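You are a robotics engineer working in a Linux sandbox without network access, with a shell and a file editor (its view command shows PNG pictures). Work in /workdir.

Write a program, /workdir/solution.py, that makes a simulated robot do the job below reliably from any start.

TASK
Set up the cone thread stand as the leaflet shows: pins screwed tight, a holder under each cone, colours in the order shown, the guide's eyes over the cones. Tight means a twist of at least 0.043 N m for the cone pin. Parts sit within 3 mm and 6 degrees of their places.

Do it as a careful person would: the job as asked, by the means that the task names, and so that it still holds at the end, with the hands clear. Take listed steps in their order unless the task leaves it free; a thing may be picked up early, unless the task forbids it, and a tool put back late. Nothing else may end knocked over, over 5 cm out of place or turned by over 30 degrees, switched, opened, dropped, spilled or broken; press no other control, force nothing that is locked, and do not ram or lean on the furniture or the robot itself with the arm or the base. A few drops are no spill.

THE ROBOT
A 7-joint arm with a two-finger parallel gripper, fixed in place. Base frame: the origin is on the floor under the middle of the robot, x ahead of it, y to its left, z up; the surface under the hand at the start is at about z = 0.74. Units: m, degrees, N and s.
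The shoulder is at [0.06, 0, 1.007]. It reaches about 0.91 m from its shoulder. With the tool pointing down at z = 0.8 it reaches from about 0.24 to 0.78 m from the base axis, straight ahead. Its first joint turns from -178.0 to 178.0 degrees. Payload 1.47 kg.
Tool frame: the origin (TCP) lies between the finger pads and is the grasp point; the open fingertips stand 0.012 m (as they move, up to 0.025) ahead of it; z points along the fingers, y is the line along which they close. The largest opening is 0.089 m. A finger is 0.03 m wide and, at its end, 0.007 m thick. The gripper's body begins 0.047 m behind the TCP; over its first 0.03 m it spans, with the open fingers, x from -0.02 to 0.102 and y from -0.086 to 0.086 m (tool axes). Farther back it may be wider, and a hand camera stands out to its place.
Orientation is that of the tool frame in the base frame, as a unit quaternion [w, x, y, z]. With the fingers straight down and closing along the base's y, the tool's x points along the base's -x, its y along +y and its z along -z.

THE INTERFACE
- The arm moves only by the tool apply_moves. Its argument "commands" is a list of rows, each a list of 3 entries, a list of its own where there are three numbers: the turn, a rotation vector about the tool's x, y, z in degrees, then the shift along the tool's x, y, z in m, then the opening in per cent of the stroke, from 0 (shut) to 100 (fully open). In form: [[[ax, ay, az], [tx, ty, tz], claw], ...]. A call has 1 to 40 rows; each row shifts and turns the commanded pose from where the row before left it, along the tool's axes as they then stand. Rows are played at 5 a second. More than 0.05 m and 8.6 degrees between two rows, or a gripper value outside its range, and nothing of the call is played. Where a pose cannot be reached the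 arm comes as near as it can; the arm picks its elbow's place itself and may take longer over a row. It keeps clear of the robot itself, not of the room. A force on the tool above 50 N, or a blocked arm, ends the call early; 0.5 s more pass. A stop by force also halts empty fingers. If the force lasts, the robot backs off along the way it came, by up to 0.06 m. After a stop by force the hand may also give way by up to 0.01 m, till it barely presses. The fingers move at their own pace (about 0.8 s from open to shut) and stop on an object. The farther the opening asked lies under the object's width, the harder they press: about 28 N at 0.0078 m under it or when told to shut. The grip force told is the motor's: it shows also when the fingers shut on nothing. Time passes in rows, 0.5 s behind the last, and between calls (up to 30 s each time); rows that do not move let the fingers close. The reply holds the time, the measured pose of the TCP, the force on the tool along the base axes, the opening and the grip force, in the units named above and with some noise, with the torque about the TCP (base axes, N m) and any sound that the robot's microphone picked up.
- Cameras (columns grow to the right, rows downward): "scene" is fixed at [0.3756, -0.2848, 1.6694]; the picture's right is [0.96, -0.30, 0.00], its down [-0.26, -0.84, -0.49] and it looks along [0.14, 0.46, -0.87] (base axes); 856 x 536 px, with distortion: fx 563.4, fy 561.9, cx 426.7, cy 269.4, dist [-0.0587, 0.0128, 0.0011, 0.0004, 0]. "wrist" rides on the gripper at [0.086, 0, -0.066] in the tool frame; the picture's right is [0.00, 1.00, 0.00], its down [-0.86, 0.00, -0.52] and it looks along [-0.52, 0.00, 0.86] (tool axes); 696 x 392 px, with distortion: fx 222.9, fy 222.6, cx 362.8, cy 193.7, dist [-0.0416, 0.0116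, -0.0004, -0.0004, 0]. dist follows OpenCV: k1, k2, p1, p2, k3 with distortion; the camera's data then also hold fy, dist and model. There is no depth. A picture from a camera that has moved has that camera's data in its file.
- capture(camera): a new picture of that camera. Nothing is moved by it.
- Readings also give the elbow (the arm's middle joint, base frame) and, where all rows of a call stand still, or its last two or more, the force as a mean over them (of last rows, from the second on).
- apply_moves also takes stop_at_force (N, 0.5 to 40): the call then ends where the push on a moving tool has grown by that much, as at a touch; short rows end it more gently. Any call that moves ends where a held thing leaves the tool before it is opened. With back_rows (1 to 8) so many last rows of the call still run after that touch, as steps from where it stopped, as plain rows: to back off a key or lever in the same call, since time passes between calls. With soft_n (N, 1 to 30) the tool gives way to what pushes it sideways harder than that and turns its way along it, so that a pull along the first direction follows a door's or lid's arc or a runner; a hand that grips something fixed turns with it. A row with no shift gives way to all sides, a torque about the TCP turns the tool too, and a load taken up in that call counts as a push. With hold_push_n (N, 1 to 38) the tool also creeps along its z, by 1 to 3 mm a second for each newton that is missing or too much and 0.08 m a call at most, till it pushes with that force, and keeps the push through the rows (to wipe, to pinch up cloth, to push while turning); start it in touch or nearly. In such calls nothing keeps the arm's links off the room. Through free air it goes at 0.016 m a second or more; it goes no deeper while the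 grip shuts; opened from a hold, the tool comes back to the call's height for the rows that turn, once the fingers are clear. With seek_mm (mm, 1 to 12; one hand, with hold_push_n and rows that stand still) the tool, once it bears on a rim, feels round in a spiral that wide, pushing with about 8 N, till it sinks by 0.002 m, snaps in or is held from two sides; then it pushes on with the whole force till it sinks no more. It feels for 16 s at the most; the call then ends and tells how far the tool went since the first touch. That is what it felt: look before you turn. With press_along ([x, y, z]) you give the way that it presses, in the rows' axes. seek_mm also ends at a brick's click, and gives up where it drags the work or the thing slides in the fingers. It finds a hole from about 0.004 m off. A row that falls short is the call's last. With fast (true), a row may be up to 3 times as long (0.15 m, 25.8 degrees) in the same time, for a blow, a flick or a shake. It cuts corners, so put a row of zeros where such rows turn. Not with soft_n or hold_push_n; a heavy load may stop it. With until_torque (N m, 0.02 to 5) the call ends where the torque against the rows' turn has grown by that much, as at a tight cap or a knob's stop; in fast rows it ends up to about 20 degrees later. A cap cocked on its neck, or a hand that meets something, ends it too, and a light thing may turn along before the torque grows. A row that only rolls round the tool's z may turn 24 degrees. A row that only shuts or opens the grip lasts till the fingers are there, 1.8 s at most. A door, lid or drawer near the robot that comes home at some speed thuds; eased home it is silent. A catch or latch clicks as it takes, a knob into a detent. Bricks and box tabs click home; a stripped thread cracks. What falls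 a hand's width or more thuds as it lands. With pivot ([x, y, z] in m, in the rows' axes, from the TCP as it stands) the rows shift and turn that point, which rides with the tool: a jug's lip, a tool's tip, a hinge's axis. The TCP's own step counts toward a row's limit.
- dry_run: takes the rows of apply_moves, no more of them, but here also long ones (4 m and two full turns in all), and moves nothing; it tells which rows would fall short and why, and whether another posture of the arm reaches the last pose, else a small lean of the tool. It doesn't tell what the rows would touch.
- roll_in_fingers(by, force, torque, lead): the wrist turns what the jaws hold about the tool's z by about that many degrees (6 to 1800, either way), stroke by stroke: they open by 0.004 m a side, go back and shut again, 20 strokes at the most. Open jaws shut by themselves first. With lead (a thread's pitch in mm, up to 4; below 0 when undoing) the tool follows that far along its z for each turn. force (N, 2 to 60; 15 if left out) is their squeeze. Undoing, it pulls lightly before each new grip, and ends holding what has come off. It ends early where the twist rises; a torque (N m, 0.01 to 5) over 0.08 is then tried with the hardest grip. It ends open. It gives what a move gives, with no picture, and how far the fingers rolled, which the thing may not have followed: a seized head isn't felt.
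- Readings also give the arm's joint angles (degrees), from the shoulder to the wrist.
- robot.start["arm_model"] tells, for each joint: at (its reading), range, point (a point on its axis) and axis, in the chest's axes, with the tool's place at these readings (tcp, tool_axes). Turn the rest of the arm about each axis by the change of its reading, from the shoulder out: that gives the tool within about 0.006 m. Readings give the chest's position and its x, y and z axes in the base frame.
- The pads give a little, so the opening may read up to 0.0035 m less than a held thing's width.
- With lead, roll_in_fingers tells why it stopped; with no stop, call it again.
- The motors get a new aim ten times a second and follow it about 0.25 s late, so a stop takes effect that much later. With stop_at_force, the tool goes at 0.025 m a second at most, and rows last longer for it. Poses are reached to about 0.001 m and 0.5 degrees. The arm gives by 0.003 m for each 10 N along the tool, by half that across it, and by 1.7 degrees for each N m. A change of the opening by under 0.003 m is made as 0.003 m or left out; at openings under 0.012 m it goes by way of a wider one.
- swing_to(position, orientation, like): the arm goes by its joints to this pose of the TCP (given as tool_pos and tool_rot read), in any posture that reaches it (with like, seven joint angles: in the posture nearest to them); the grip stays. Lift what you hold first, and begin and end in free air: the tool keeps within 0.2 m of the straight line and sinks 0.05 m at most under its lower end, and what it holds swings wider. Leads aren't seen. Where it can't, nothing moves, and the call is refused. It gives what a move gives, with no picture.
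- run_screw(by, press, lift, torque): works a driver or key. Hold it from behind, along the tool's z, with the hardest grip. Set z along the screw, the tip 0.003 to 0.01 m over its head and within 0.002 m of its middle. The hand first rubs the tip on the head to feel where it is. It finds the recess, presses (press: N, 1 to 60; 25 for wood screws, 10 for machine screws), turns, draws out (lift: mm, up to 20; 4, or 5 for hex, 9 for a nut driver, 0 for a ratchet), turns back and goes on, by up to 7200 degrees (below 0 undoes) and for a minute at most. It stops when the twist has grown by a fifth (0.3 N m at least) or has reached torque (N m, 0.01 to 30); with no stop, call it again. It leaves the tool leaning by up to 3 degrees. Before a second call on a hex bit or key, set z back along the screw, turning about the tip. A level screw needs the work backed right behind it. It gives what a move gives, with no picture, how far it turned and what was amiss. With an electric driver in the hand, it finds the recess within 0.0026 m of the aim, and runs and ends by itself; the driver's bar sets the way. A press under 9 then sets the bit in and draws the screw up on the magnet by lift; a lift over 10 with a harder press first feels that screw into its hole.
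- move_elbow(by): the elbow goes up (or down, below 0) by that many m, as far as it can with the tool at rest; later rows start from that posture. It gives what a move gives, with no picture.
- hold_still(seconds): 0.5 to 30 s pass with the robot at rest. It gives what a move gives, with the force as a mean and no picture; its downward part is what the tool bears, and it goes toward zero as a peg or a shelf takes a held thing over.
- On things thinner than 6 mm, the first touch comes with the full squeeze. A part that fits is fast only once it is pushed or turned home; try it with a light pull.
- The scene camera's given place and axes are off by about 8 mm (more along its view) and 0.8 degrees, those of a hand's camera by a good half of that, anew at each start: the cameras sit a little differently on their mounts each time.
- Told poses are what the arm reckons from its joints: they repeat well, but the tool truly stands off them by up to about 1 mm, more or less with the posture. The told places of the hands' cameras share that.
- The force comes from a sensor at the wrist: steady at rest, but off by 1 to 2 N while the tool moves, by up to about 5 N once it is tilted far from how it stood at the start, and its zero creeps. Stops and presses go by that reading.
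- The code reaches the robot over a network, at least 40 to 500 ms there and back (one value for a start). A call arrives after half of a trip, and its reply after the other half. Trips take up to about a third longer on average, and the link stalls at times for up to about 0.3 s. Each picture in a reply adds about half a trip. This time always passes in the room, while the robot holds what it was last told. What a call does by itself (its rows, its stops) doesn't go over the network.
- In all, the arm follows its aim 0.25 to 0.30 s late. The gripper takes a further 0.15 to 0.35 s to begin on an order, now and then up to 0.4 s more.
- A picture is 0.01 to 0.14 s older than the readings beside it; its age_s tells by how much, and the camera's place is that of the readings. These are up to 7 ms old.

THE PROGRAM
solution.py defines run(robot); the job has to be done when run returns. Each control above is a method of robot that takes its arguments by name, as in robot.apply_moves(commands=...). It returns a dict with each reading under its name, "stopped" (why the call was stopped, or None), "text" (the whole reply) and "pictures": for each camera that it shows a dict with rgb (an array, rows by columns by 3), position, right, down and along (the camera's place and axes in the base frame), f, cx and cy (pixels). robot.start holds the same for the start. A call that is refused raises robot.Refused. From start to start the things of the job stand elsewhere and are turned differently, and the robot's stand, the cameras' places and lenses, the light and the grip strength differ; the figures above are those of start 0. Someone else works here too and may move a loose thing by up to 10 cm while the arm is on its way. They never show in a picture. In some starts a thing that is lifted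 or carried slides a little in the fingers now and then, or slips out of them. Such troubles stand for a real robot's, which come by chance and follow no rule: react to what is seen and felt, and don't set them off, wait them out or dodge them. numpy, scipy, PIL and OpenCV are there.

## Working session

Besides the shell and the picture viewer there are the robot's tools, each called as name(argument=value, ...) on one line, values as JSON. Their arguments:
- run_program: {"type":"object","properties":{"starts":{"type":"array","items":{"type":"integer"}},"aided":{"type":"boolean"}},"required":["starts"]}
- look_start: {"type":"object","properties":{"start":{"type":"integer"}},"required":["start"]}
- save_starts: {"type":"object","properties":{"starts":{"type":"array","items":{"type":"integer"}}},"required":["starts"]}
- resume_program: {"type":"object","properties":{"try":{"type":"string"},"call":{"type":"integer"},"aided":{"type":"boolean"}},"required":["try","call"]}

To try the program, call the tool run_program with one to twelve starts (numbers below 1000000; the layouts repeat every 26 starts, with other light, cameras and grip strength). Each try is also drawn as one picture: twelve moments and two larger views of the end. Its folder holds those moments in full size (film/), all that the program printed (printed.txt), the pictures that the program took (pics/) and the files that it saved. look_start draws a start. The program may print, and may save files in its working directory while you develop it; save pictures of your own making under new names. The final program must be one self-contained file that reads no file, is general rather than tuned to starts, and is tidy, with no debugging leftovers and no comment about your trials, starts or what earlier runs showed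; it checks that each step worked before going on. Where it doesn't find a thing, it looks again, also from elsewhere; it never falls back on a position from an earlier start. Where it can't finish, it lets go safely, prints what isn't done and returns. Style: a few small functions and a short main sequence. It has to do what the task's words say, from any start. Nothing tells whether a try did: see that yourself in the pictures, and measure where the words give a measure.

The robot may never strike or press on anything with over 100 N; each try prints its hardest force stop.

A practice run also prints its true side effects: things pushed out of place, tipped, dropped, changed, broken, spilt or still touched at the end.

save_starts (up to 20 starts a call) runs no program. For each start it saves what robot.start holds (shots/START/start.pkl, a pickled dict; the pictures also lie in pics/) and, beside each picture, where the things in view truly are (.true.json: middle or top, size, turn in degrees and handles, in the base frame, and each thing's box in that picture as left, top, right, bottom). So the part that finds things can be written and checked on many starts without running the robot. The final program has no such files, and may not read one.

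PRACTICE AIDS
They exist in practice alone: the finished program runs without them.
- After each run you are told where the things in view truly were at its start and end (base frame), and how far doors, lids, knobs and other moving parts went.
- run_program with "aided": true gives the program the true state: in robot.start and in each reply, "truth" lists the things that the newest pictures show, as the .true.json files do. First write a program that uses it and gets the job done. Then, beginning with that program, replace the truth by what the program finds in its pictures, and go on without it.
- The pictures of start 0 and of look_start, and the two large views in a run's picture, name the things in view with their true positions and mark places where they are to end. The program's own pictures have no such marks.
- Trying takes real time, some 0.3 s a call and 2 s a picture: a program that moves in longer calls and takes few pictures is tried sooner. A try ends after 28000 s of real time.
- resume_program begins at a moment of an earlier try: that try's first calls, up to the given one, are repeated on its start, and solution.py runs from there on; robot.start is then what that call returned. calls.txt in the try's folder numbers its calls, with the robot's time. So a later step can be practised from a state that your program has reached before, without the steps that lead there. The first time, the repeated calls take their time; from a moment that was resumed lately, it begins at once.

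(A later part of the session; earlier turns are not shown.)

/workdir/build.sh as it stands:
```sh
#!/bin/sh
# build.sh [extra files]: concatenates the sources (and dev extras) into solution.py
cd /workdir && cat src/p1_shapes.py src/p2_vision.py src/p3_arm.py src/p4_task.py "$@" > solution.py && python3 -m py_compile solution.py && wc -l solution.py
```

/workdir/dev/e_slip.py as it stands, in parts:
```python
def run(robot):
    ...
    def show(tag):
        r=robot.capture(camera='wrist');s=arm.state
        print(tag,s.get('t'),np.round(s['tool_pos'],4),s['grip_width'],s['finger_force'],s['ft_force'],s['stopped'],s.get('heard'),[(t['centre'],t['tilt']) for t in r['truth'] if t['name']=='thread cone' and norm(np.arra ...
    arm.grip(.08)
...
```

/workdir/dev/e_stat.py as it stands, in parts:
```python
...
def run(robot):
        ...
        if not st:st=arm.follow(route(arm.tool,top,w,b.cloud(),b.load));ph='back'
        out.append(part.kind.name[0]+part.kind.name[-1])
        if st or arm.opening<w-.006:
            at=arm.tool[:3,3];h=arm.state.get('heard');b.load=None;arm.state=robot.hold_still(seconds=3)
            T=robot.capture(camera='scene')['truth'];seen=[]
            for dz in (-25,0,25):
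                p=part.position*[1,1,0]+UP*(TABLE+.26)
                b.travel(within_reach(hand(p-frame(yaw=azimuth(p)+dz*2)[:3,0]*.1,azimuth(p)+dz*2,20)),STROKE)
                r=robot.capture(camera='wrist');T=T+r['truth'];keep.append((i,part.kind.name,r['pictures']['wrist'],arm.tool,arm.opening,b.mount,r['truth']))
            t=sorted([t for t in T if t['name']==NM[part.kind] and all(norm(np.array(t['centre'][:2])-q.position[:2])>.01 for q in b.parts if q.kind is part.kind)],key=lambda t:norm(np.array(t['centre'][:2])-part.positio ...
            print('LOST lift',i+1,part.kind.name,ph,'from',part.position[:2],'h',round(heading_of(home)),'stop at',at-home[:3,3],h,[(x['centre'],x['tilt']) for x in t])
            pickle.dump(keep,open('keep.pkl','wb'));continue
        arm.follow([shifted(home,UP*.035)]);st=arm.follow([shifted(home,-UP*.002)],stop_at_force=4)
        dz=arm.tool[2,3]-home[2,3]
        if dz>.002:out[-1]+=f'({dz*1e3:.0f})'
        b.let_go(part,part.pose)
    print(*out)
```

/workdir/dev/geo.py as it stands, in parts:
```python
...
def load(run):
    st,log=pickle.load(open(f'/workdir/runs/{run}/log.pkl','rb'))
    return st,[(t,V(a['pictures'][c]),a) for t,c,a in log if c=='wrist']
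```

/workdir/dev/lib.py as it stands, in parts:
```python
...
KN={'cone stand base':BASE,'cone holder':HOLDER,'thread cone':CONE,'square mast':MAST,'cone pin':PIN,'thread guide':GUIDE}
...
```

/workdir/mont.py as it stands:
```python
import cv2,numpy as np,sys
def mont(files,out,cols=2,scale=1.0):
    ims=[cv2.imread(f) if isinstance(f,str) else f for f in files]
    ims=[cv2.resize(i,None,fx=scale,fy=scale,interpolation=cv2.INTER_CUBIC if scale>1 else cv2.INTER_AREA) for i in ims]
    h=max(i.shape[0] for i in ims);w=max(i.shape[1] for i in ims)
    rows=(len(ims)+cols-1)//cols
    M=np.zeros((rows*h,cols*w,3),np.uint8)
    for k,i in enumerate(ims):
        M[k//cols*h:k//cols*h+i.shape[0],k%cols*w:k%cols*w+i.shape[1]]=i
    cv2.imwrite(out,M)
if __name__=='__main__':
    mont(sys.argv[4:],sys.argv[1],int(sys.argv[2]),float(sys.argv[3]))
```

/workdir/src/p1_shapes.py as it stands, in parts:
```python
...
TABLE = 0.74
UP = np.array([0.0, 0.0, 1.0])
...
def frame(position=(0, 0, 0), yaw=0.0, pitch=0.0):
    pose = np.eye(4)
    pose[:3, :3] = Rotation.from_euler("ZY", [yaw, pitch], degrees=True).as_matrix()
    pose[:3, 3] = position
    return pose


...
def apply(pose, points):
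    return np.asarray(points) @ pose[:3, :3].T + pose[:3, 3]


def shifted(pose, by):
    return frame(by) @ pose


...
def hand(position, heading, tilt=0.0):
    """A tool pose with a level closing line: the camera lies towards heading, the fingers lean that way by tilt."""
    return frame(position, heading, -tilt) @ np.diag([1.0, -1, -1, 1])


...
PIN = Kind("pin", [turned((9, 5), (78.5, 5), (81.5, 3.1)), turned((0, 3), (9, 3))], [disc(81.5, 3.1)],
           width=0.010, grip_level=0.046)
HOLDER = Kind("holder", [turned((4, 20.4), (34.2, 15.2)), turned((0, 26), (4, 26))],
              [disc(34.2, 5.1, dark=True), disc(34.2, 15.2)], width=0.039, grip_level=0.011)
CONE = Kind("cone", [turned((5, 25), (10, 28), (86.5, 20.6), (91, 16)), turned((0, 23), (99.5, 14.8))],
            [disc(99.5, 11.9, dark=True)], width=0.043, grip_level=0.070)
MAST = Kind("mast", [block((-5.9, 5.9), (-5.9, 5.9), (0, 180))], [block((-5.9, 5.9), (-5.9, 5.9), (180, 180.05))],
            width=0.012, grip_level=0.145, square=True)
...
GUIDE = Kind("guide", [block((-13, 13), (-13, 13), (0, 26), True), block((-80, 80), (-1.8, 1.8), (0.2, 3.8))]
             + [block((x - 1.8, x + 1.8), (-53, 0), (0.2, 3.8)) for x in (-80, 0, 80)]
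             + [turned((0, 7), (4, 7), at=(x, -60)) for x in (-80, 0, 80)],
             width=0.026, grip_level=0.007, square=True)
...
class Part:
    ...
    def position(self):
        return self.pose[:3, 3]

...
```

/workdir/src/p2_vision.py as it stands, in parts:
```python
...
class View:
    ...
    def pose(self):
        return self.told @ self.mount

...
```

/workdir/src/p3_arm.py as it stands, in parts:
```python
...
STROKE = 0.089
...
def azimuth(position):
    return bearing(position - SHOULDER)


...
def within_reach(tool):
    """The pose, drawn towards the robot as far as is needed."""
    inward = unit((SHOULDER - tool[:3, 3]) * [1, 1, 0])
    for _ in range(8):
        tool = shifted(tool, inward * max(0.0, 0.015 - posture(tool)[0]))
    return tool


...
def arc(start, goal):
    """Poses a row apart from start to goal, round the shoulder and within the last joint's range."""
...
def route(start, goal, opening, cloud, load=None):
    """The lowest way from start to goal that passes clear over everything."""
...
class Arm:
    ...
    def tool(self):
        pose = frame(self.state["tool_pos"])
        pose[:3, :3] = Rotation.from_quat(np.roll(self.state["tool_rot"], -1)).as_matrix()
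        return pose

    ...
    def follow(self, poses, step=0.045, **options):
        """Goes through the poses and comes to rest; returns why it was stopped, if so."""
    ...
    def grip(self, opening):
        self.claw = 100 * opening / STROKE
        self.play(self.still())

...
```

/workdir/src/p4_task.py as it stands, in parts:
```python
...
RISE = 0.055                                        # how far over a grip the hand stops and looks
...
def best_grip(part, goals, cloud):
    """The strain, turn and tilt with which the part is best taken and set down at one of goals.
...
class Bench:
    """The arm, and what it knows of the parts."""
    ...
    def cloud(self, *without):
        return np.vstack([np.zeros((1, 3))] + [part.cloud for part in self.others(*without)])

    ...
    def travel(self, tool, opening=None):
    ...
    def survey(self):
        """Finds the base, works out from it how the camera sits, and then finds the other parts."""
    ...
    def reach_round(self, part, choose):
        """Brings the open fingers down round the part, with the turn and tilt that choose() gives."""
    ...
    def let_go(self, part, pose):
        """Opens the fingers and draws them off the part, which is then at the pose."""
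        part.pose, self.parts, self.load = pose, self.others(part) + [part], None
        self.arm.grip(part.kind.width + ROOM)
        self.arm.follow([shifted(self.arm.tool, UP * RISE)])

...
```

run_program(starts=[3,14,8,11,12,13], aided=true)

```text
start 3: the program ran to its end; ended at 335 s after 148 calls; force stops 0; side effects: none; picture: runs/021_start3/film.png
truly, at the start (base frame, m): cone stand base middle [0.572, 0.304, 0.764], turned -93.0 degrees; cone holder middle [0.541, 0.099, 0.757], turned 13.0 degrees; thread cone middle [0.721, 0.287, 0.79], turned 11.0 degrees; cone holder middle [0.426, 0.152, 0.757], turned -119.0 degrees; thread cone middle [0.426, 0.363, 0.79], turned 50.0 degrees; cone holder middle [0.718, 0.026, 0.757], turned -129.0 degrees; thread cone middle [0.565, 0.013, 0.79], turned -71.0 degrees; square mast middle [0.65, 0.475, 0.834], turned -90.0 degrees; thread guide middle [0.62, 0.652, 0.753], turned 176.0 degrees; cone pin middle [0.51, 0.475, 0.784], turned -90.0 degrees; cone pin middle [0.555, 0.475, 0.784], turned -90.0 degrees; cone pin middle [0.6, 0.475, 0.784], turned -90.0 degrees; plain roller middle [0.56, -0.11, 0.758], turned -90.0 degrees; leader roller middle [0.568, -0.166, 0.758], turned -90.0 degrees; leader roller middle [0.568, -0.222, 0.758], turned -90.0 degrees; plain roller middle [0.56, -0.278, 0.758], turned -90.0 degrees
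truly, at the end (base frame, m): cone stand base middle [0.572, 0.304, 0.764], turned -93.0 degrees; cone holder middle [0.541, 0.098, 0.757], turned 8.0 degrees; thread cone middle [0.722, 0.295, 0.79], turned 15.0 degrees; cone holder middle [0.427, 0.151, 0.757], turned -120.0 degrees; thread cone middle [0.427, 0.363, 0.79], turned 46.0 degrees; cone holder middle [0.719, 0.027, 0.757], turned -134.0 degrees; thread cone middle [0.566, 0.013, 0.79], turned -71.0 degrees; square mast middle [0.649, 0.476, 0.834], turned -90.0 degrees; thread guide middle [0.62, 0.652, 0.753], turned 176.0 degrees; cone pin middle [0.51, 0.475, 0.785], turned -90.0 degrees; cone pin middle [0.556, 0.477, 0.785], turned -90.0 degrees; cone pin middle [0.6, 0.476, 0.785], turned -97.0 degrees; cone stand leaflet middle [0.89, 0.363, 0.873], turned -95.0 degrees; address label middle [0.673, 0.78, 0.815], turned -90.0 degrees; label feeder middle [0.711, 0.78, 0.777], turned -90.0 degrees; binding pack middle [0.47, 0.785, 0.748], turned -6.0 degrees
pn ce(28) hr hr ce ce hr mt pn pn

start 14: the program ran to its end; ended at 350 s after 166 calls; force stops 0; side effects: none; picture: runs/021_start14/film.png
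truly, at the start (base frame, m): cone stand base middle [0.579, 0.304, 0.764], turned 162.0 degrees; cone holder middle [0.396, -0.272, 0.757], turned 120.0 degrees; thread cone middle [0.564, -0.106, 0.79], turned -61.0 degrees; cone holder middle [0.638, -0.333, 0.757], turned 4.0 degrees; thread cone middle [0.431, -0.09, 0.79], turned 37.0 degrees; cone holder middle [0.64, -0.013, 0.757], turned -145.0 degrees; thread cone middle [0.476, 0.033, 0.79], turned -44.0 degrees; square mast middle [0.6, 0.175, 0.834], turned -90.0 degrees; thread guide middle [0.364, 0.079, 0.753], turned -91.0 degrees; cone pin middle [0.46, 0.175, 0.784], turned -90.0 degrees; cone pin middle [0.505, 0.175, 0.784], turned -90.0 degrees; cone pin middle [0.55, 0.175, 0.784], turned -90.0 degrees; cone stand leaflet middle [0.818, -0.047, 0.873], turned -95.0 degrees
truly, at the end (base frame, m): cone stand base middle [0.579, 0.304, 0.764], turned 162.0 degrees; thread cone middle [0.594, -0.103, 0.79], turned -52.0 degrees; cone holder middle [0.637, -0.335, 0.757], turned 4.0 degrees; thread cone middle [0.488, -0.188, 0.764], turned -108.0 degrees; cone holder middle [0.601, -0.05, 0.757], turned -143.0 degrees; thread cone middle [0.476, 0.033, 0.79], turned -45.0 degrees; square mast middle [0.6, 0.175, 0.834], turned -90.0 degrees; thread guide middle [0.363, 0.079, 0.753], turned -91.0 degrees; cone pin middle [0.46, 0.175, 0.785], turned -90.0 degrees; cone pin middle [0.505, 0.176, 0.785], turned -92.0 degrees; cone pin middle [0.551, 0.174, 0.785], turned -89.0 degrees; address label middle [0.623, 0.48, 0.815], turned -90.0 degrees; label feeder middle [0.661, 0.48, 0.777], turned -90.0 degrees; cone stand leaflet middle [0.818, -0.047, 0.873], turned -95.0 degrees; binding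 pack middle [0.42, 0.485, 0.748], turned -6.0 degrees
truly, parts that move: pink mailer right inner wall turns from 90 (shut) to 0 (open) degrees: 0 at the start, 0 to 0 on the way, 0 at the end; pink mailer right wall top turns from 90 (shut) to 0 (open) degrees: 0 at the start, 0 to 0 on the way, 0 at the end; pink mailer right front ear turns from 90 (shut) to 0 (open) degrees: -0 at the start, -0 to -0 on the way, -0 at the end
LOST lift 10 cone out from [ 0.428 -0.091] h 0 stop at [0.01  0.062 0.138] thud [([0.488, -0.188, 0.764], 95)]
hr hr mt pn pn hr ce(13) ce ge ce pn(12)

start 8: the program ran to its end; ended at 370 s after 161 calls; force stops 0; side effects: none; picture: runs/021_start8/film.png
truly, at the start (base frame, m): cone stand base middle [0.562, 0.254, 0.764], turned -147.0 degrees; cone holder middle [0.559, 0.056, 0.757], turned 145.0 degrees; thread cone middle [0.695, -0.015, 0.79], turned -105.0 degrees; cone holder middle [0.459, 0.047, 0.757], turned 118.0 degrees; thread cone middle [0.389, 0.472, 0.79], turned 132.0 degrees; cone holder middle [0.356, 0.162, 0.757], turned 92.0 degrees; thread cone middle [0.675, 0.078, 0.79], turned -102.0 degrees; square mast middle [0.6, 0.475, 0.834], turned -90.0 degrees; thread guide middle [0.649, 0.622, 0.753], turned -165.0 degrees; cone pin middle [0.46, 0.475, 0.784], turned -90.0 degrees; cone pin middle [0.505, 0.475, 0.784], turned -90.0 degrees; cone pin middle [0.55, 0.475, 0.784], turned -90.0 degrees
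truly, at the end (base frame, m): cone stand base middle [0.562, 0.254, 0.764], turned -147.0 degrees; cone holder middle [0.559, 0.055, 0.757], turned 145.0 degrees; thread cone middle [0.696, -0.016, 0.79], turned -106.0 degrees; cone holder middle [0.461, 0.045, 0.757], turned 117.0 degrees; thread cone middle [0.389, 0.471, 0.79], turned 133.0 degrees; cone holder middle [0.357, 0.162, 0.757], turned 92.0 degrees; thread cone middle [0.675, 0.079, 0.79], turned -102.0 degrees; square mast middle [0.6, 0.476, 0.834], turned -90.0 degrees; thread guide middle [0.649, 0.65, 0.753], turned -162.0 degrees; cone pin middle [0.46, 0.475, 0.785], turned -90.0 degrees; cone pin middle [0.505, 0.475, 0.785], turned -90.0 degrees; cone pin middle [0.55, 0.475, 0.785], turned -90.0 degrees; plain roller middle [0.51, -0.11, 0.758], turned -90.0 degrees; leader roller middle [0.518, -0.166, 0.758], turned -90.0 degrees; leader roller middle [0.518, -0.222, 0.758], turned -90.0 degrees; plain roller middle [0.51, -0.278, 0.758], turned -90.0 degrees
ce pn ge(35) pn pn ce hr hr hr mt ce

start 11: the program ran to its end; ended at 424 s after 175 calls; force stops 0; side effects: none; picture: runs/021_start11/film.png
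truly, at the start (base frame, m): cone stand base middle [0.345, 0.371, 0.764], turned -49.0 degrees; cone holder middle [0.659, 0.232, 0.757], turned -23.0 degrees; thread cone middle [0.612, 0.371, 0.79], turned -67.0 degrees; cone holder middle [0.531, 0.096, 0.757], turned 84.0 degrees; thread cone middle [0.402, 0.156, 0.79], turned 53.0 degrees; cone holder middle [0.583, 0.274, 0.757], turned 22.0 degrees; thread cone middle [0.45, 0.529, 0.79], turned -132.0 degrees; square mast middle [0.301, 0.548, 0.834], turned -45.0 degrees; thread guide middle [0.17, 0.612, 0.753], turned -168.0 degrees; cone pin middle [0.202, 0.449, 0.784], turned -45.0 degrees; cone pin middle [0.233, 0.481, 0.784], turned -45.0 degrees; cone pin middle [0.265, 0.513, 0.784], turned -45.0 degrees; cone stand leaflet middle [0.64, 0.594, 0.873], turned -46.0 degrees
truly, at the end (base frame, m): cone stand base middle [0.345, 0.371, 0.764], turned -49.0 degrees; thread cone middle [0.612, 0.372, 0.79], turned -68.0 degrees; cone holder middle [0.533, 0.097, 0.757], turned 79.0 degrees; thread cone middle [0.402, 0.157, 0.79], turned 53.0 degrees; thread cone middle [0.449, 0.529, 0.79], turned -131.0 degrees; square mast middle [0.31, 0.502, 0.768], turned -45.0 degrees; thread guide middle [0.176, 0.612, 0.753], turned -174.0 degrees; cone pin middle [0.201, 0.445, 0.784], turned -32.0 degrees; cone pin middle [0.233, 0.481, 0.785], turned -45.0 degrees; address label middle [0.101, 0.78, 0.815], turned -45.0 degrees; label feeder middle [0.128, 0.807, 0.777], turned -45.0 degrees; binding pack middle [-0.046, 0.64, 0.748], turned 39.0 degrees; pink mailer right inner wall middle [-0.091, 0.749, 0.741], turned to 0.0 degrees (shut 90.0, open 0.0)
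truly, parts that move: pink mailer right inner wall turns from 90 (shut) to 0 (open) degrees: 0 at the start, 0 to 0 on the way, 0 at the end
LOST lift 5 mast back from [0.301 0.549] h 45 stop at [ 0.001 -0.     0.112] thud [([0.246, 0.575, 0.765], 102)]
LOST lift 8 pin lift from [0.202 0.45 ] h 45 stop at [0.001 0.    0.055] None [([0.201, 0.445, 0.784], 9)]
hr pn(10) ce hr mt ce hr pn pn ce ge

start 12: the program ran to its end; ended at 376 s after 170 calls; force stops 0; side effects: none; picture: runs/021_start12/film.png
truly, at the start (base frame, m): cone stand base middle [0.486, 0.235, 0.764], turned 166.0 degrees; cone holder middle [0.526, -0.038, 0.757], turned -148.0 degrees; thread cone middle [0.703, 0.391, 0.79], turned 30.0 degrees; cone holder middle [0.695, 0.15, 0.757], turned -146.0 degrees; thread cone middle [0.417, 0.084, 0.79], turned 93.0 degrees; cone holder middle [0.674, 0.04, 0.757], turned 118.0 degrees; thread cone middle [0.565, 0.08, 0.79], turned -29.0 degrees; square mast middle [0.6, 0.475, 0.834], turned -90.0 degrees; thread guide middle [0.525, 0.609, 0.753], turned 73.0 degrees; cone pin middle [0.46, 0.475, 0.784], turned -90.0 degrees; cone pin middle [0.505, 0.475, 0.784], turned -90.0 degrees; cone pin middle [0.55, 0.475, 0.784], turned -90.0 degrees; plain roller middle [0.51, -0.11, 0.758], turned -90.0 degrees; leader roller middle [0.518, -0.166, 0.758], turned -90.0 degrees
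truly, at the end (base frame, m): cone stand base middle [0.486, 0.235, 0.764], turned 166.0 degrees; cone holder middle [0.527, -0.037, 0.757], turned -147.0 degrees; thread cone middle [0.703, 0.39, 0.79], turned 30.0 degrees; cone holder middle [0.702, 0.157, 0.76], turned -9.0 degrees; thread cone middle [0.418, 0.083, 0.79], turned 97.0 degrees; cone holder middle [0.683, 0.101, 0.76], turned 167.0 degrees; thread cone middle [0.564, 0.079, 0.79], turned -29.0 degrees; square mast middle [0.6, 0.475, 0.834], turned -90.0 degrees; thread guide middle [0.525, 0.609, 0.753], turned 72.0 degrees; cone pin middle [0.46, 0.475, 0.785], turned -89.0 degrees; cone pin middle [0.505, 0.476, 0.785], turned -90.0 degrees; cone pin middle [0.55, 0.475, 0.785], turned -90.0 degrees; cone stand leaflet middle [0.871, 0.329, 0.873], turned -89.0 degrees; address label middle [0.623, 0.78, 0.815], turned -90.0 degrees; label feeder middle [0.661, 0.78, 0.777], turned -90.0 degrees; binding pack middle [0.42, 0.785, 0.748], turned -6.0 degrees
truly, parts that move: pink mailer right inner wall turns from 90 (shut) to 0 (open) degrees: 0 at the start, 0 to 0 on the way, 0 at the end
LOST lift 1 holder out from [0.694 0.149] h 0 stop at [0.    0.    0.168] None [([0.702, 0.157, 0.76], 106)]
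LOST lift 7 holder out from [0.673 0.039] h 15 stop at [-0.021  0.127  0.14 ] thud [([0.683, 0.101, 0.76], 106)]
hr hr pn pn ge ce hr ce ce(36) pn mt

start 13: the program ran to its end; ended at 356 s after 161 calls; force stops 0; side effects: none; picture: runs/021_start13/film.png
truly, at the start (base frame, m): cone stand base middle [0.521, 0.359, 0.764], turned -82.0 degrees; cone holder middle [0.348, 0.211, 0.757], turned -7.0 degrees; thread cone middle [0.735, 0.178, 0.79], turned 6.0 degrees; cone holder middle [0.389, 0.331, 0.757], turned 63.0 degrees; thread cone middle [0.485, 0.01, 0.79], turned 159.0 degrees; cone holder middle [0.719, 0.075, 0.757], turned -156.0 degrees; thread cone middle [0.694, 0.275, 0.79], turned 50.0 degrees; square mast middle [0.6, 0.525, 0.834], turned -90.0 degrees; thread guide middle [0.482, 0.664, 0.753], turned -108.0 degrees; cone pin middle [0.46, 0.525, 0.784], turned -90.0 degrees; cone pin middle [0.505, 0.525, 0.784], turned -90.0 degrees; cone pin middle [0.55, 0.525, 0.784], turned -90.0 degrees; plain roller middle [0.51, -0.06, 0.758], turned -90.0 degrees; leader roller middle [0.518, -0.116, 0.758], turned -90.0 degrees; leader roller middle [0.518, -0.172, 0.758], turned -90.0 degrees; plain roller middle [0.51, -0.228, 0.758], turned -90.0 degrees
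truly, at the end (base frame, m): cone stand base middle [0.521, 0.359, 0.764], turned -82.0 degrees; cone holder middle [0.348, 0.211, 0.757], turned -7.0 degrees; thread cone middle [0.736, 0.18, 0.79], turned 6.0 degrees; cone holder middle [0.39, 0.333, 0.757], turned 64.0 degrees; thread cone middle [0.487, 0.011, 0.79], turned 160.0 degrees; cone holder middle [0.719, 0.076, 0.757], turned -155.0 degrees; thread cone middle [0.695, 0.276, 0.79], turned 49.0 degrees; square mast middle [0.6, 0.526, 0.834], turned -90.0 degrees; thread guide middle [0.481, 0.665, 0.753], turned -108.0 degrees; cone pin middle [0.46, 0.525, 0.785], turned -90.0 degrees; cone pin middle [0.505, 0.525, 0.785], turned -96.0 degrees; cone pin middle [0.55, 0.526, 0.785], turned -90.0 degrees; plain roller middle [0.51, -0.06, 0.758], turned -90.0 degrees; leader roller middle [0.518, -0.116, 0.758], turned -90.0 degrees; leader roller middle [0.518, -0.172, 0.758], turned -90.0 degrees; plain roller middle [0.51, -0.228, 0.758], turned -90.0 degrees
truly, parts that move: pink mailer right inner wall turns from 90 (shut) to 0 (open) degrees: 0 at the start, 0 to 0 on the way, 0 at the end
hr ce hr ge hr ce pn pn(12) pn mt ce
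```

```bash
cd /workdir
cat > dev/k1.py <<'E'
exec(open('/workdir/dev/lib.py').read())
ims=[]
for s in (11,12,14):
    K=pickle.load(open(f'runs/021_start{s}/keep.pkl','rb'))
    for k in K[1::3]:
        ims.append(k[2]['rgb'][...,::-1])
        print(s,k[1],[t for t in k[6] if t.get('tilt',0)>3 and t['name'] in KN])
ims.append(ims[0]*0)
cv2.imwrite('tmp/a.png',np.vstack([np.hstack(ims[i:i+2]) for i in range(0,6,2)]))
E
OMP_NUM_THREADS=1 python3 dev/k1.py
```

```text
11 mast [{'name': 'square mast', 'centre': [0.246, 0.575, 0.765], 'size': [0.012, 0.012, 0.18], 'yaw': -131.0, 'tilt': 102, 'foot_top_z': [0.74, 0.79]}]
11 pin [{'name': 'square mast', 'centre': [0.246, 0.575, 0.765], 'size': [0.012, 0.012, 0.18], 'yaw': -131.0, 'tilt': 102, 'foot_top_z': [0.74, 0.79]}, {'name': 'cone pin', 'centre': [0.201, 0.445, 0.784], 'size': [0.01, 0.01, 0.081], 'yaw': -32.0, 'tilt': 9, 'foot_top_z': [0.743, 0.825]}]
12 holder [{'name': 'cone holder', 'centre': [0.702, 0.157, 0.76], 'size': [0.052, 0.049, 0.034], 'yaw': -10.0, 'tilt': 106, 'foot_top_z': [0.724, 0.796]}]
12 holder [{'name': 'cone holder', 'centre': [0.702, 0.157, 0.76], 'size': [0.052, 0.049, 0.034], 'yaw': -9.0, 'tilt': 106, 'foot_top_z': [0.724, 0.796]}, {'name': 'cone holder', 'centre': [0.683, 0.101, 0.76], 'size': [0.052, 0.049, 0.034], 'yaw': 167.0, 'tilt': 106, 'foot_top_z': [0.721, 0.799]}]
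14 cone [{'name': 'thread cone', 'centre': [0.488, -0.188, 0.764], 'size': [0.056, 0.056, 0.1], 'yaw': -108.0, 'tilt': 95, 'foot_top_z': [0.721, 0.807]}]
```

View /workdir/tmp/a.png

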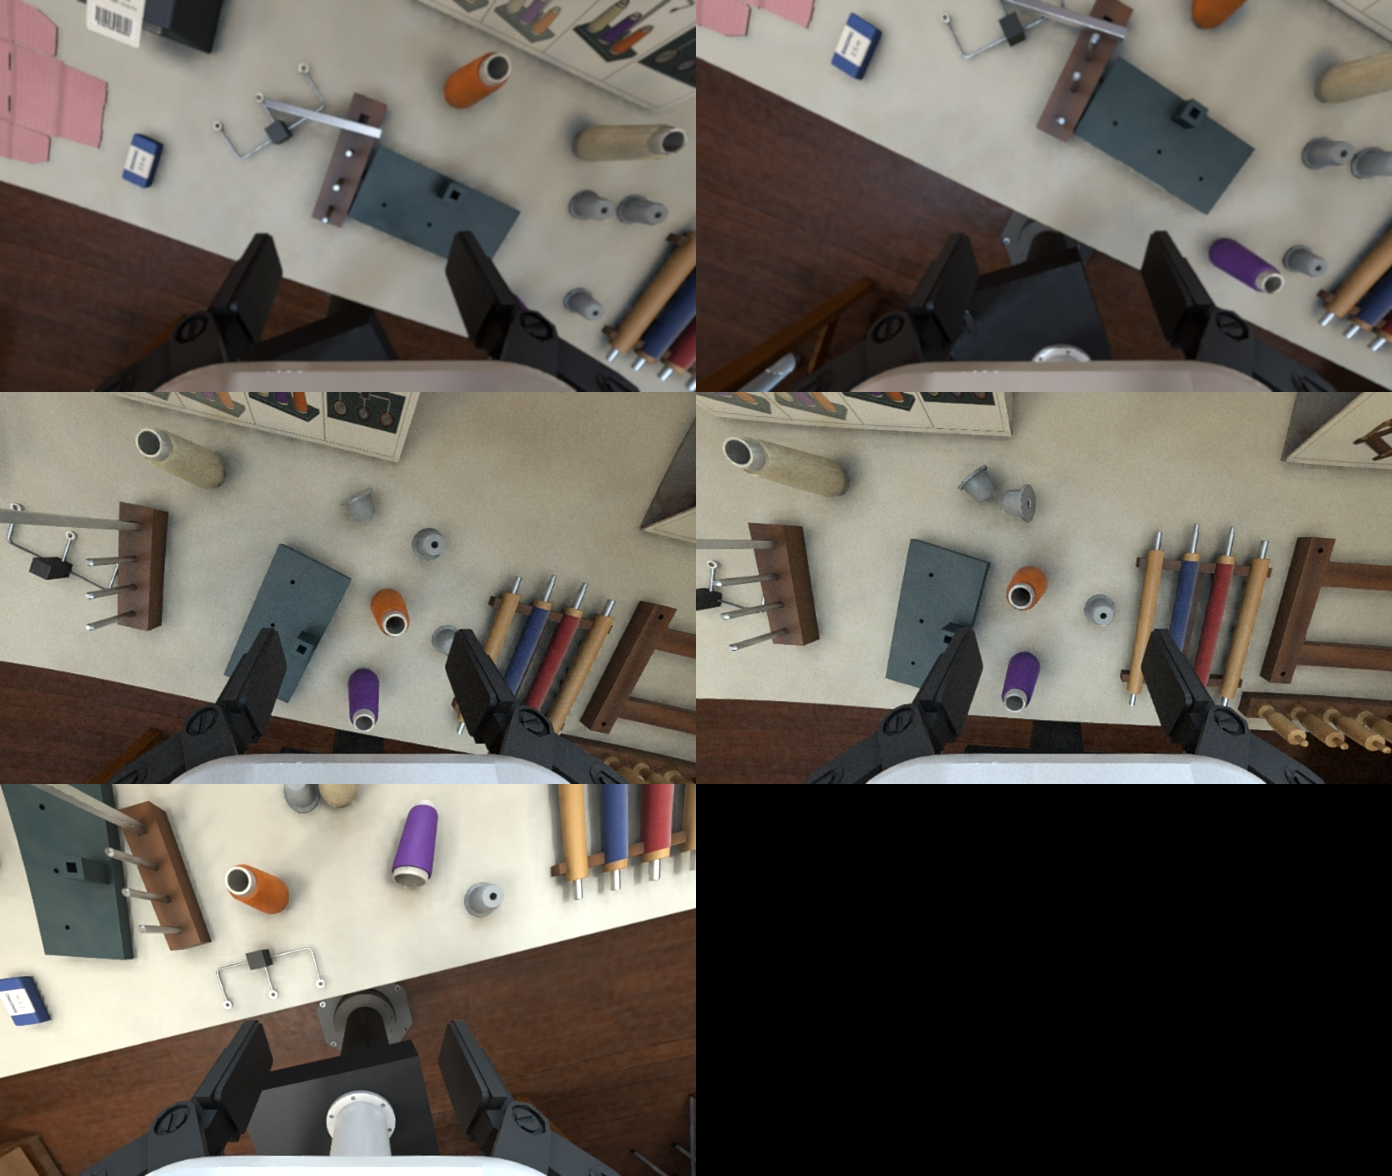

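```bash
cd /workdir && cat > dev/e_stat2.py <<'E'


import pickle
NM={PIN:'cone pin',HOLDER:'cone holder',CONE:'thread cone',MAST:'square mast',GUIDE:'thread guide'}
def run(robot):
    b=Bench(robot);arm=b.arm;b.survey();np.set_printoptions(precision=0,suppress=True,linewidth=250)
    log=open('log.txt','w');keep=[];held=[]
    order=[p for k in (CONE,PIN,HOLDER,MAST,GUIDE) for p in b.parts if p.kind is k]
    rng=np.random.default_rng(int(abs(b.base.yaw)*10)+1);rng.shuffle(order)
    def known():return [(p.kind.name,p.pose.copy(),p.colour,p.carrier and p.carrier.kind.name) for p in b.parts]
    def snap(tag):
        r=robot.capture(camera='wrist');w=arm.tool@b.load.pose;k=b.load.kind
        c=apply(w,[0,-.0265*(k is GUIDE),k.height/2]);t=min([t for t in r['truth'] if t['name']==NM[k]] or [dict(centre=[0,0,0],tilt=-1)],key=lambda t:norm(t['centre']-c))
        d=(t['centre']-c)@arm.tool[:3,:3]*1e3;print(tag,k.name,d,t['tilt'],arm.opening,file=log)
        held.append(dict(pic=r['pictures']['wrist'],tool=arm.tool,opening=arm.opening,mount=b.mount,load=(k.name,b.load.pose.copy()),parts=known(),truth=t));pickle.dump(held,open('held.pkl','wb'))
        if norm(d)>3.5 or t['tilt']>2:print('SLID',tag,k.name,d,t['tilt'],end='; ')
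    def record(part,at,real):
        b.load=None;arm.state=robot.hold_still(seconds=2);V=[];T=[]
        above=within_reach(hand(at*[1,1,0]+UP*(TABLE+.245),0))[:3,3]
        for turn in (-120,-40,40,120):
            t=hand(above,azimuth(above)+turn)
            b.travel(t,STROKE) if not V else arm.follow(arc(arm.tool,t))
            r=robot.capture(camera='wrist');T+=r['truth'];V.append((r['pictures']['wrist'],arm.tool,arm.opening))
        t=sorted([t for t in T if t['name']==NM[part.kind] and all(norm(np.array(t['centre'][:2])-q.position[:2])>.01 for q in b.parts if q.kind is part.kind)],key=lambda t:norm(np.array(t['centre'][:2])-at[:2]))[:1]
        print('LOST' if real else 'drop',part.kind.name,[((x['centre']-at*[1,1,0]-UP*TABLE)*1e3,x['tilt']) for x in t],end='; ')
        keep.append(dict(kind=part.kind.name,colour=part.colour,at=at,views=V,mount=b.mount,parts=known(),truth=t,all=T,real=real));pickle.dump(keep,open('keep.pkl','wb'))
    dropped=set()
    for i,part in enumerate(order+order):
        if part not in b.parts or (i>10 and part.kind in dropped):continue
        cost,turn,tilt=best_grip(part,[part.pose],b.cloud(part))
        if cost==np.inf:continue
        try:
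            b.reach_round(part,lambda:(turn,tilt))
            arm.grip(0);home=arm.tool;w=arm.opening
            b.load=replace(part,pose=inv(home)@part.pose);b.parts.remove(part)
            top=shifted(home,UP*RISE);far=within_reach(shifted(home,(b.base.position-home[:3,3])*[1,1,0]+UP*.11))
            if part.kind in(MAST,GUIDE):far=within_reach(shifted(far,UP*.1*(part.kind is GUIDE)))
            st=arm.follow([top],step=0.015)
            if i>10 and not st:
                way=route(arm.tool,far,w,b.cloud(),b.load);way=way[:rng.integers(1,len(way)+1)]
                st=arm.follow(way+[way[-1]@frame(pitch=rng.uniform(-25,25))]);arm.grip(w+.03);dropped.add(part.kind);record(part,arm.tool[:3,3],False);continue
            if not st:st=arm.follow(route(arm.tool,far,w,b.cloud(),b.load))
            if not st:snap('far');st=arm.follow(route(arm.tool,top,w,b.cloud(),b.load))
            if st or arm.opening<w-.008:
                record(part,arm.tool[:3,3],True);continue
            snap('top')
            arm.follow([shifted(home,UP*.035)]);st=arm.follow([shifted(home,-UP*.002)],stop_at_force=4)
            dz=arm.tool[2,3]-home[2,3]
            if dz>.002:
                print(f'dz {dz*1e3:.0f}',part.kind.name,arm.state['ft_force'],str(st)[:45],end='; ');snap('down')
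                arm.follow([shifted(home,-UP*.002)],stop_at_force=4);print(f'then {(arm.tool[2,3]-home[2,3])*1e3:.0f}',end='; ')
            b.let_go(part,part.pose)
        except Trouble as e:
            print(i,part.kind.name,e,end='; ')
            if b.load:return
E
./build.sh dev/e_stat2.py
```

```text
1091 solution.py
```

run_program(starts=[11,12,14,8,16,17], aided=true)

```text
start 11: the program ran to its end; ended at 667 s after 288 calls; force stops 0; side effects: none; picture: runs/022_start11/film.png
truly, at the start (base frame, m): cone stand base middle [0.345, 0.371, 0.764], turned -49.0 degrees; cone holder middle [0.659, 0.232, 0.757], turned -23.0 degrees; thread cone middle [0.612, 0.371, 0.79], turned -67.0 degrees; cone holder middle [0.531, 0.096, 0.757], turned 84.0 degrees; thread cone middle [0.402, 0.156, 0.79], turned 53.0 degrees; cone holder middle [0.583, 0.274, 0.757], turned 22.0 degrees; thread cone middle [0.45, 0.529, 0.79], turned -132.0 degrees; square mast middle [0.301, 0.548, 0.834], turned -45.0 degrees; thread guide middle [0.17, 0.612, 0.753], turned -168.0 degrees; cone pin middle [0.202, 0.449, 0.784], turned -45.0 degrees; cone pin middle [0.233, 0.481, 0.784], turned -45.0 degrees; cone pin middle [0.265, 0.513, 0.784], turned -45.0 degrees; cone stand leaflet middle [0.64, 0.594, 0.873], turned -46.0 degrees
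truly, at the end (base frame, m): cone stand base middle [0.345, 0.371, 0.764], turned -49.0 degrees; cone holder middle [0.193, 0.019, 0.063], turned 153.0 degrees; thread cone middle [0.617, 0.377, 0.79], turned -70.0 degrees; cone holder middle [0.532, 0.097, 0.757], turned 83.0 degrees; thread cone middle [0.373, 0.132, 0.764], turned -44.0 degrees; cone holder middle [0.583, 0.275, 0.757], turned 22.0 degrees; thread cone middle [0.386, 0.993, 0.764], turned 53.0 degrees; square mast middle [0.39, 0.444, 0.76], turned -53.0 degrees; thread guide middle [0.157, 0.619, 0.78], turned -146.0 degrees; cone pin middle [0.136, 0.395, 0.745], turned -72.0 degrees; cone pin middle [0.233, 0.48, 0.785], turned -46.0 degrees; cone pin middle [0.265, 0.513, 0.785], turned -49.0 degrees; address label middle [0.101, 0.78, 0.815], turned -45.0 degrees; label feeder middle [0.128, 0.807, 0.777], turned -45.0 degrees; binding pack middle [-0.046, 0.64, 0.748], turned 39.0 degrees; pink mailer right inner wall middle [-0.091, 0.749, 0.741], turned to 0.0 degrees (shut 90.0, open 0.0)
truly, parts that move: pink mailer right inner wall turns from 90 (shut) to 0 (open) degrees: 0 at the start, 0 to 0 on the way, 0 at the end
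SLID top cone [ 4. -0. -0.] 1; drop mast [(array([48., 37., 20.]), 99)]; drop holder [(array([-183., -350., -677.]), 0)]; drop pin [(array([-96., -43.,   5.]), 90)]; LOST cone [(array([ 7.,  4., 50.]), 0)]; drop cone [(array([-28., -56.,  24.]), 95)]; drop guide [(array([-18.,  36.,  40.]), 90)];

start 12: the program ran to its end; ended at 563 s after 275 calls; force stops 0; side effects: none; picture: runs/022_start12/film.png
truly, at the start (base frame, m): cone stand base middle [0.486, 0.235, 0.764], turned 166.0 degrees; cone holder middle [0.526, -0.038, 0.757], turned -148.0 degrees; thread cone middle [0.703, 0.391, 0.79], turned 30.0 degrees; cone holder middle [0.695, 0.15, 0.757], turned -146.0 degrees; thread cone middle [0.417, 0.084, 0.79], turned 93.0 degrees; cone holder middle [0.674, 0.04, 0.757], turned 118.0 degrees; thread cone middle [0.565, 0.08, 0.79], turned -29.0 degrees; square mast middle [0.6, 0.475, 0.834], turned -90.0 degrees; thread guide middle [0.525, 0.609, 0.753], turned 73.0 degrees; cone pin middle [0.46, 0.475, 0.784], turned -90.0 degrees; cone pin middle [0.505, 0.475, 0.784], turned -90.0 degrees; cone pin middle [0.55, 0.475, 0.784], turned -90.0 degrees; plain roller middle [0.51, -0.11, 0.758], turned -90.0 degrees; leader roller middle [0.518, -0.166, 0.758], turned -90.0 degrees
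truly, at the end (base frame, m): cone stand base middle [0.486, 0.235, 0.764], turned 166.0 degrees; cone holder middle [0.341, -0.044, 0.757], turned -65.0 degrees; thread cone middle [0.704, 0.391, 0.79], turned 30.0 degrees; cone holder middle [0.695, 0.149, 0.757], turned -145.0 degrees; thread cone middle [0.559, 0.192, 0.782], turned 94.0 degrees; cone holder middle [0.675, 0.038, 0.757], turned 119.0 degrees; thread cone middle [0.564, 0.08, 0.79], turned -29.0 degrees; square mast middle [0.568, 0.392, 0.83], turned -92.0 degrees; thread guide middle [0.533, 0.337, 0.764], turned 80.0 degrees; cone pin middle [0.46, 0.475, 0.785], turned -90.0 degrees; cone pin middle [0.505, 0.475, 0.785], turned -91.0 degrees; cone pin middle [0.456, 0.245, 0.763], turned -105.0 degrees; plain roller middle [0.51, -0.11, 0.758], turned -90.0 degrees; leader roller middle [0.518, -0.166, 0.758], turned -90.0 degrees; cone stand leaflet middle [0.871, 0.329, 0.873], turned -89.0 degrees
truly, parts that move: pink mailer right inner wall turns from 90 (shut) to 0 (open) degrees: 0 at the start, 0 to 0 on the way, 0 at the end
SLID top guide [-0. -0.  5.] 0; dz 5 guide [-0.1, -0.3, 0.1] stopped in row 2: the force on the tool chang; SLID down guide [0. 0. 5.] 0; then 5; SLID top holder [0. 0. 6.] 2; dz 6 holder [-0.6, -0.8, 0.2] stopped in row 2: the force on the tool chang; SLID down holder [-1. -0.  6.] 0; then 6; drop guide [(array([26., 14., 24.]), 8)]; drop pin [(array([-30.,  11.,  23.]), 90)]; drop holder [(array([-187., -108.,   17.]), 0)]; drop mast [(array([ 6., -0., 90.]), 0)]; drop cone [(array([83., -8., 42.]), 95)];

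start 14: the program ran to its end; ended at 586 s after 287 calls; force stops 0; side effects: cone thread0 on the floor; picture: runs/022_start14/film.png
truly, at the start (base frame, m): cone stand base middle [0.579, 0.304, 0.764], turned 162.0 degrees; cone holder middle [0.396, -0.272, 0.757], turned 120.0 degrees; thread cone middle [0.564, -0.106, 0.79], turned -61.0 degrees; cone holder middle [0.638, -0.333, 0.757], turned 4.0 degrees; thread cone middle [0.431, -0.09, 0.79], turned 37.0 degrees; cone holder middle [0.64, -0.013, 0.757], turned -145.0 degrees; thread cone middle [0.476, 0.033, 0.79], turned -44.0 degrees; square mast middle [0.6, 0.175, 0.834], turned -90.0 degrees; thread guide middle [0.364, 0.079, 0.753], turned -91.0 degrees; cone pin middle [0.46, 0.175, 0.784], turned -90.0 degrees; cone pin middle [0.505, 0.175, 0.784], turned -90.0 degrees; cone pin middle [0.55, 0.175, 0.784], turned -90.0 degrees; cone stand leaflet middle [0.818, -0.047, 0.873], turned -95.0 degrees
truly, at the end (base frame, m): cone stand base middle [0.579, 0.304, 0.764], turned 162.0 degrees; cone holder middle [0.362, -0.367, 0.76], turned 16.0 degrees; cone holder middle [0.639, -0.336, 0.757], turned -8.0 degrees; thread cone middle [0.432, -0.09, 0.79], turned 41.0 degrees; cone holder middle [0.587, 0.22, 0.77], turned 106.0 degrees; thread cone middle [0.476, 0.033, 0.79], turned -44.0 degrees; square mast middle [0.649, 0.307, 0.764], turned -88.0 degrees; thread guide middle [0.556, 0.342, 0.779], turned -88.0 degrees; cone pin middle [0.46, 0.176, 0.785], turned -88.0 degrees; cone pin middle [0.606, 0.344, 0.763], turned 111.0 degrees; cone pin middle [0.55, 0.175, 0.785], turned -87.0 degrees; address label middle [0.623, 0.48, 0.815], turned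 -90.0 degrees; label feeder middle [0.661, 0.48, 0.777], turned -90.0 degrees; binding pack middle [0.42, 0.485, 0.748], turned -6.0 degrees; cone stand leaflet middle [0.818, -0.047, 0.873], turned -95.0 degrees
truly, parts that move: pink mailer right inner wall turns from 90 (shut) to 0 (open) degrees: 0 at the start, 0 to 0 on the way, 0 at the end; pink mailer right wall top turns from 90 (shut) to 0 (open) degrees: 0 at the start, 0 to 0 on the way, 0 at the end; pink mailer right front ear turns from 90 (shut) to 0 (open) degrees: -0 at the start, -0 to -0 on the way, -0 at the end; pink mailer right lid wing turns from 90 (shut) to 0 (open) degrees: 0 at the start, 0 to 0 on the way, 0 at the end
SLID far cone [ 4. -1. -0.] 0; SLID top guide [-2. -0.  7.] 0; dz 6 guide [0.2, -0.8, 0.4] stopped in row 1: the force on the tool chang; SLID down guide [-1. -0.  6.] 0; then 6; SLID far cone [ 3. -1.  4.] 0; SLID top cone [ 2. -2.  3.] 0; dz 4 cone [0.0, -0.4, 1.1] stopped in row 2: the force on the tool chang; SLID down cone [ 3. -1.  4.] 0; then 4; SLID top holder [ 3. -1.  4.] 2; dz 3 holder [0.6, -1.0, 1.0] stopped in row 2: the force on the tool chang; SLID down holder [2. 0. 3.] 2; then 3; LOST holder [(array([ -59., -122.,   20.]), 106)]; drop pin [(array([27., 17., 23.]), 90)]; drop cone [(array([-855.,  223., -716.]), 95)]; drop mast [(array([73.,  4., 24.]), 90)]; drop guide [(array([-21.,  35.,  40.]), 17)]; drop holder [(array([  9., -83.,  30.]), 108)];

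start 8: the program ran to its end; ended at 572 s after 277 calls; force stops 0; side effects: none; picture: runs/022_start8/film.png
truly, at the start (base frame, m): cone stand base middle [0.562, 0.254, 0.764], turned -147.0 degrees; cone holder middle [0.559, 0.056, 0.757], turned 145.0 degrees; thread cone middle [0.695, -0.015, 0.79], turned -105.0 degrees; cone holder middle [0.459, 0.047, 0.757], turned 118.0 degrees; thread cone middle [0.389, 0.472, 0.79], turned 132.0 degrees; cone holder middle [0.356, 0.162, 0.757], turned 92.0 degrees; thread cone middle [0.675, 0.078, 0.79], turned -102.0 degrees; square mast middle [0.6, 0.475, 0.834], turned -90.0 degrees; thread guide middle [0.649, 0.622, 0.753], turned -165.0 degrees; cone pin middle [0.46, 0.475, 0.784], turned -90.0 degrees; cone pin middle [0.505, 0.475, 0.784], turned -90.0 degrees; cone pin middle [0.55, 0.475, 0.784], turned -90.0 degrees
truly, at the end (base frame, m): cone stand base middle [0.562, 0.254, 0.764], turned -147.0 degrees; cone holder middle [0.56, 0.055, 0.757], turned 145.0 degrees; thread cone middle [0.695, -0.016, 0.79], turned -105.0 degrees; cone holder middle [0.46, 0.047, 0.757], turned 118.0 degrees; thread cone middle [0.389, 0.472, 0.79], turned 133.0 degrees; cone holder middle [0.489, 0.222, 0.775], turned 100.0 degrees; thread cone middle [0.563, 0.258, 0.808], turned -102.0 degrees; square mast middle [0.58, 0.464, 0.856], turned -89.0 degrees; thread guide middle [0.646, 0.678, 0.753], turned 171.0 degrees; cone pin middle [0.46, 0.476, 0.785], turned -90.0 degrees; cone pin middle [0.505, 0.476, 0.785], turned -90.0 degrees; cone pin middle [0.466, 0.374, 0.745], turned -10.0 degrees; cone stand leaflet middle [0.879, 0.325, 0.873], turned -89.0 degrees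; address label middle [0.623, 0.78, 0.815], turned -90.0 degrees; label feeder middle [0.661, 0.78, 0.777], turned -90.0 degrees
drop holder [(array([-1., -2., 35.]), 0)]; drop pin [(array([-92., -36.,   5.]), 90)]; drop cone [(array([ 2.,  4., 68.]), 0)]; drop guide [(array([ 2., 85., 13.]), 0)]; drop mast [(array([ -3.,  -0., 116.]), 0)];

start 16: the program ran to its end; ended at 534 s after 282 calls; force stops 0; side effects: none; picture: runs/022_start16/film.png
truly, at the start (base frame, m): cone stand base middle [0.57, 0.219, 0.764], turned 101.0 degrees; cone holder middle [0.389, 0.346, 0.757], turned -1.0 degrees; thread cone middle [0.473, -0.004, 0.79], turned 139.0 degrees; cone holder middle [0.399, 0.222, 0.757], turned -159.0 degrees; thread cone middle [0.375, 0.054, 0.79], turned 158.0 degrees; cone holder middle [0.622, 0.032, 0.757], turned 144.0 degrees; thread cone middle [0.712, 0.195, 0.79], turned 47.0 degrees; square mast middle [0.6, 0.475, 0.834], turned -90.0 degrees; thread guide middle [0.451, 0.603, 0.753], turned 120.0 degrees; cone pin middle [0.46, 0.475, 0.784], turned -90.0 degrees; cone pin middle [0.505, 0.475, 0.784], turned -90.0 degrees; cone pin middle [0.55, 0.475, 0.784], turned -90.0 degrees; plain roller middle [0.51, -0.11, 0.758], turned -90.0 degrees; leader roller middle [0.518, -0.166, 0.758], turned -90.0 degrees; leader roller middle [0.518, -0.222, 0.758], turned -90.0 degrees; plain roller middle [0.51, -0.278, 0.758], turned -90.0 degrees
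truly, at the end (base frame, m): cone stand base middle [0.57, 0.219, 0.764], turned 101.0 degrees; cone holder middle [0.679, 0.298, 0.757], turned 17.0 degrees; thread cone middle [0.478, -0.016, 0.79], turned 122.0 degrees; cone holder middle [0.4, 0.221, 0.757], turned -159.0 degrees; thread cone middle [0.517, 0.04, 0.764], turned -73.0 degrees; cone holder middle [0.623, 0.031, 0.757], turned 144.0 degrees; thread cone middle [0.838, -0.14, 0.764], turned -2.0 degrees; square mast middle [0.584, 0.159, 0.764], turned 18.0 degrees; thread guide middle [0.475, 0.618, 0.753], turned 120.0 degrees; cone pin middle [0.562, 0.377, 0.745], turned -36.0 degrees; cone pin middle [0.526, 0.265, 0.763], turned 105.0 degrees; cone pin middle [0.55, 0.475, 0.785], turned -90.0 degrees; cone stand leaflet middle [0.881, 0.336, 0.873], turned -90.0 degrees; plain roller middle [0.51, -0.11, 0.758], turned -90.0 degrees
truly, parts that move: pink mailer right inner wall turns from 90 (shut) to 0 (open) degrees: 0 at the start, 0 to 0 on the way, 0 at the end
LOST pin [(array([ 96., -86.,   5.]), 90)]; SLID far cone [ 6. -3. -2.] 0; SLID top cone [ 7. -2.  1.] 0; SLID far guide [ 3. -1.  2.] 0; SLID top guide [ 2. -1.  5.] 3; dz 5 guide [0.6, 0.6, 0.7] stopped in row 2: the force on the tool chang; SLID down guide [ 3. -1.  6.] 2; then 5; SLID far holder [ 4. -1.  1.] 0; SLID top holder [ 4. -0.  1.] 0; SLID far holder [ 4. -1.  1.] 0; SLID top holder [ 5. -1.  2.] 0; SLID top pin [-3.  1.  1.] 1; LOST cone [(array([ 128., -333.,   24.]), 95)]; SLID far holder [4. 0. 1.] 0; SLID top holder [4. 0. 2.] 0; SLID far cone [ 5. -1. -2.] 1; SLID top cone [ 6. -1. -0.] 0; drop cone [(array([ 75., -87.,  50.]), 0)]; drop pin [(array([-37., -16.,  23.]), 90)]; drop guide [(array([50., 33.,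 13.]), 0)]; drop holder [(array([138.,  54.,  17.]), 0)]; drop mast [(array([ 17., -58.,  24.]), 90)];

start 17: the program ran to its end; ended at 550 s after 273 calls; force stops 0; side effects: none; picture: runs/022_start17/film.png
truly, at the start (base frame, m): cone stand base middle [0.613, 0.207, 0.764], turned 39.0 degrees; cone holder middle [0.412, 0.107, 0.757], turned -162.0 degrees; thread cone middle [0.483, -0.032, 0.79], turned 37.0 degrees; cone holder middle [0.721, 0.03, 0.757], turned -57.0 degrees; thread cone middle [0.36, -0.078, 0.79], turned -156.0 degrees; cone holder middle [0.619, -0.12, 0.757], turned 48.0 degrees; thread cone middle [0.622, 0.003, 0.79], turned 25.0 degrees; square mast middle [0.6, 0.375, 0.834], turned -90.0 degrees; thread guide middle [0.71, 0.509, 0.753], turned 81.0 degrees; cone pin middle [0.46, 0.375, 0.784], turned -90.0 degrees; cone pin middle [0.505, 0.375, 0.784], turned -90.0 degrees; cone pin middle [0.55, 0.375, 0.784], turned -90.0 degrees
truly, at the end (base frame, m): cone stand base middle [0.613, 0.207, 0.764], turned 39.0 degrees; cone holder middle [0.413, 0.108, 0.757], turned -162.0 degrees; thread cone middle [0.406, 0.021, 0.764], turned 74.0 degrees; cone holder middle [0.687, 0.163, 0.767], turned -56.0 degrees; thread cone middle [0.361, -0.076, 0.79], turned -156.0 degrees; cone holder middle [0.619, -0.119, 0.757], turned 48.0 degrees; thread cone middle [0.623, 0.004, 0.79], turned 25.0 degrees; square mast middle [0.515, 0.434, 0.746], turned 107.0 degrees; thread guide middle [0.642, 0.217, 0.78], turned 87.0 degrees; cone pin middle [0.46, 0.375, 0.785], turned -90.0 degrees; cone pin middle [0.645, 0.214, 0.763], turned -79.0 degrees; cone pin middle [0.553, 0.372, 0.784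], turned -101.0 degrees; cone stand leaflet middle [0.873, 0.179, 0.873], turned -88.0 degrees
truly, parts that move: pink mailer right inner wall turns from 90 (shut) to 0 (open) degrees: 0 at the start, 0 to 0 on the way, 0 at the end
drop cone [(array([-98.,  30.,  24.]), 95)]; drop mast [(array([-73.,  68.,   6.]), 90)]; drop pin [(array([31.,  6., 23.]), 90)]; drop holder [(array([15., 36., 27.]), 27)]; drop guide [(array([29.,  9., 40.]), 7)];
```

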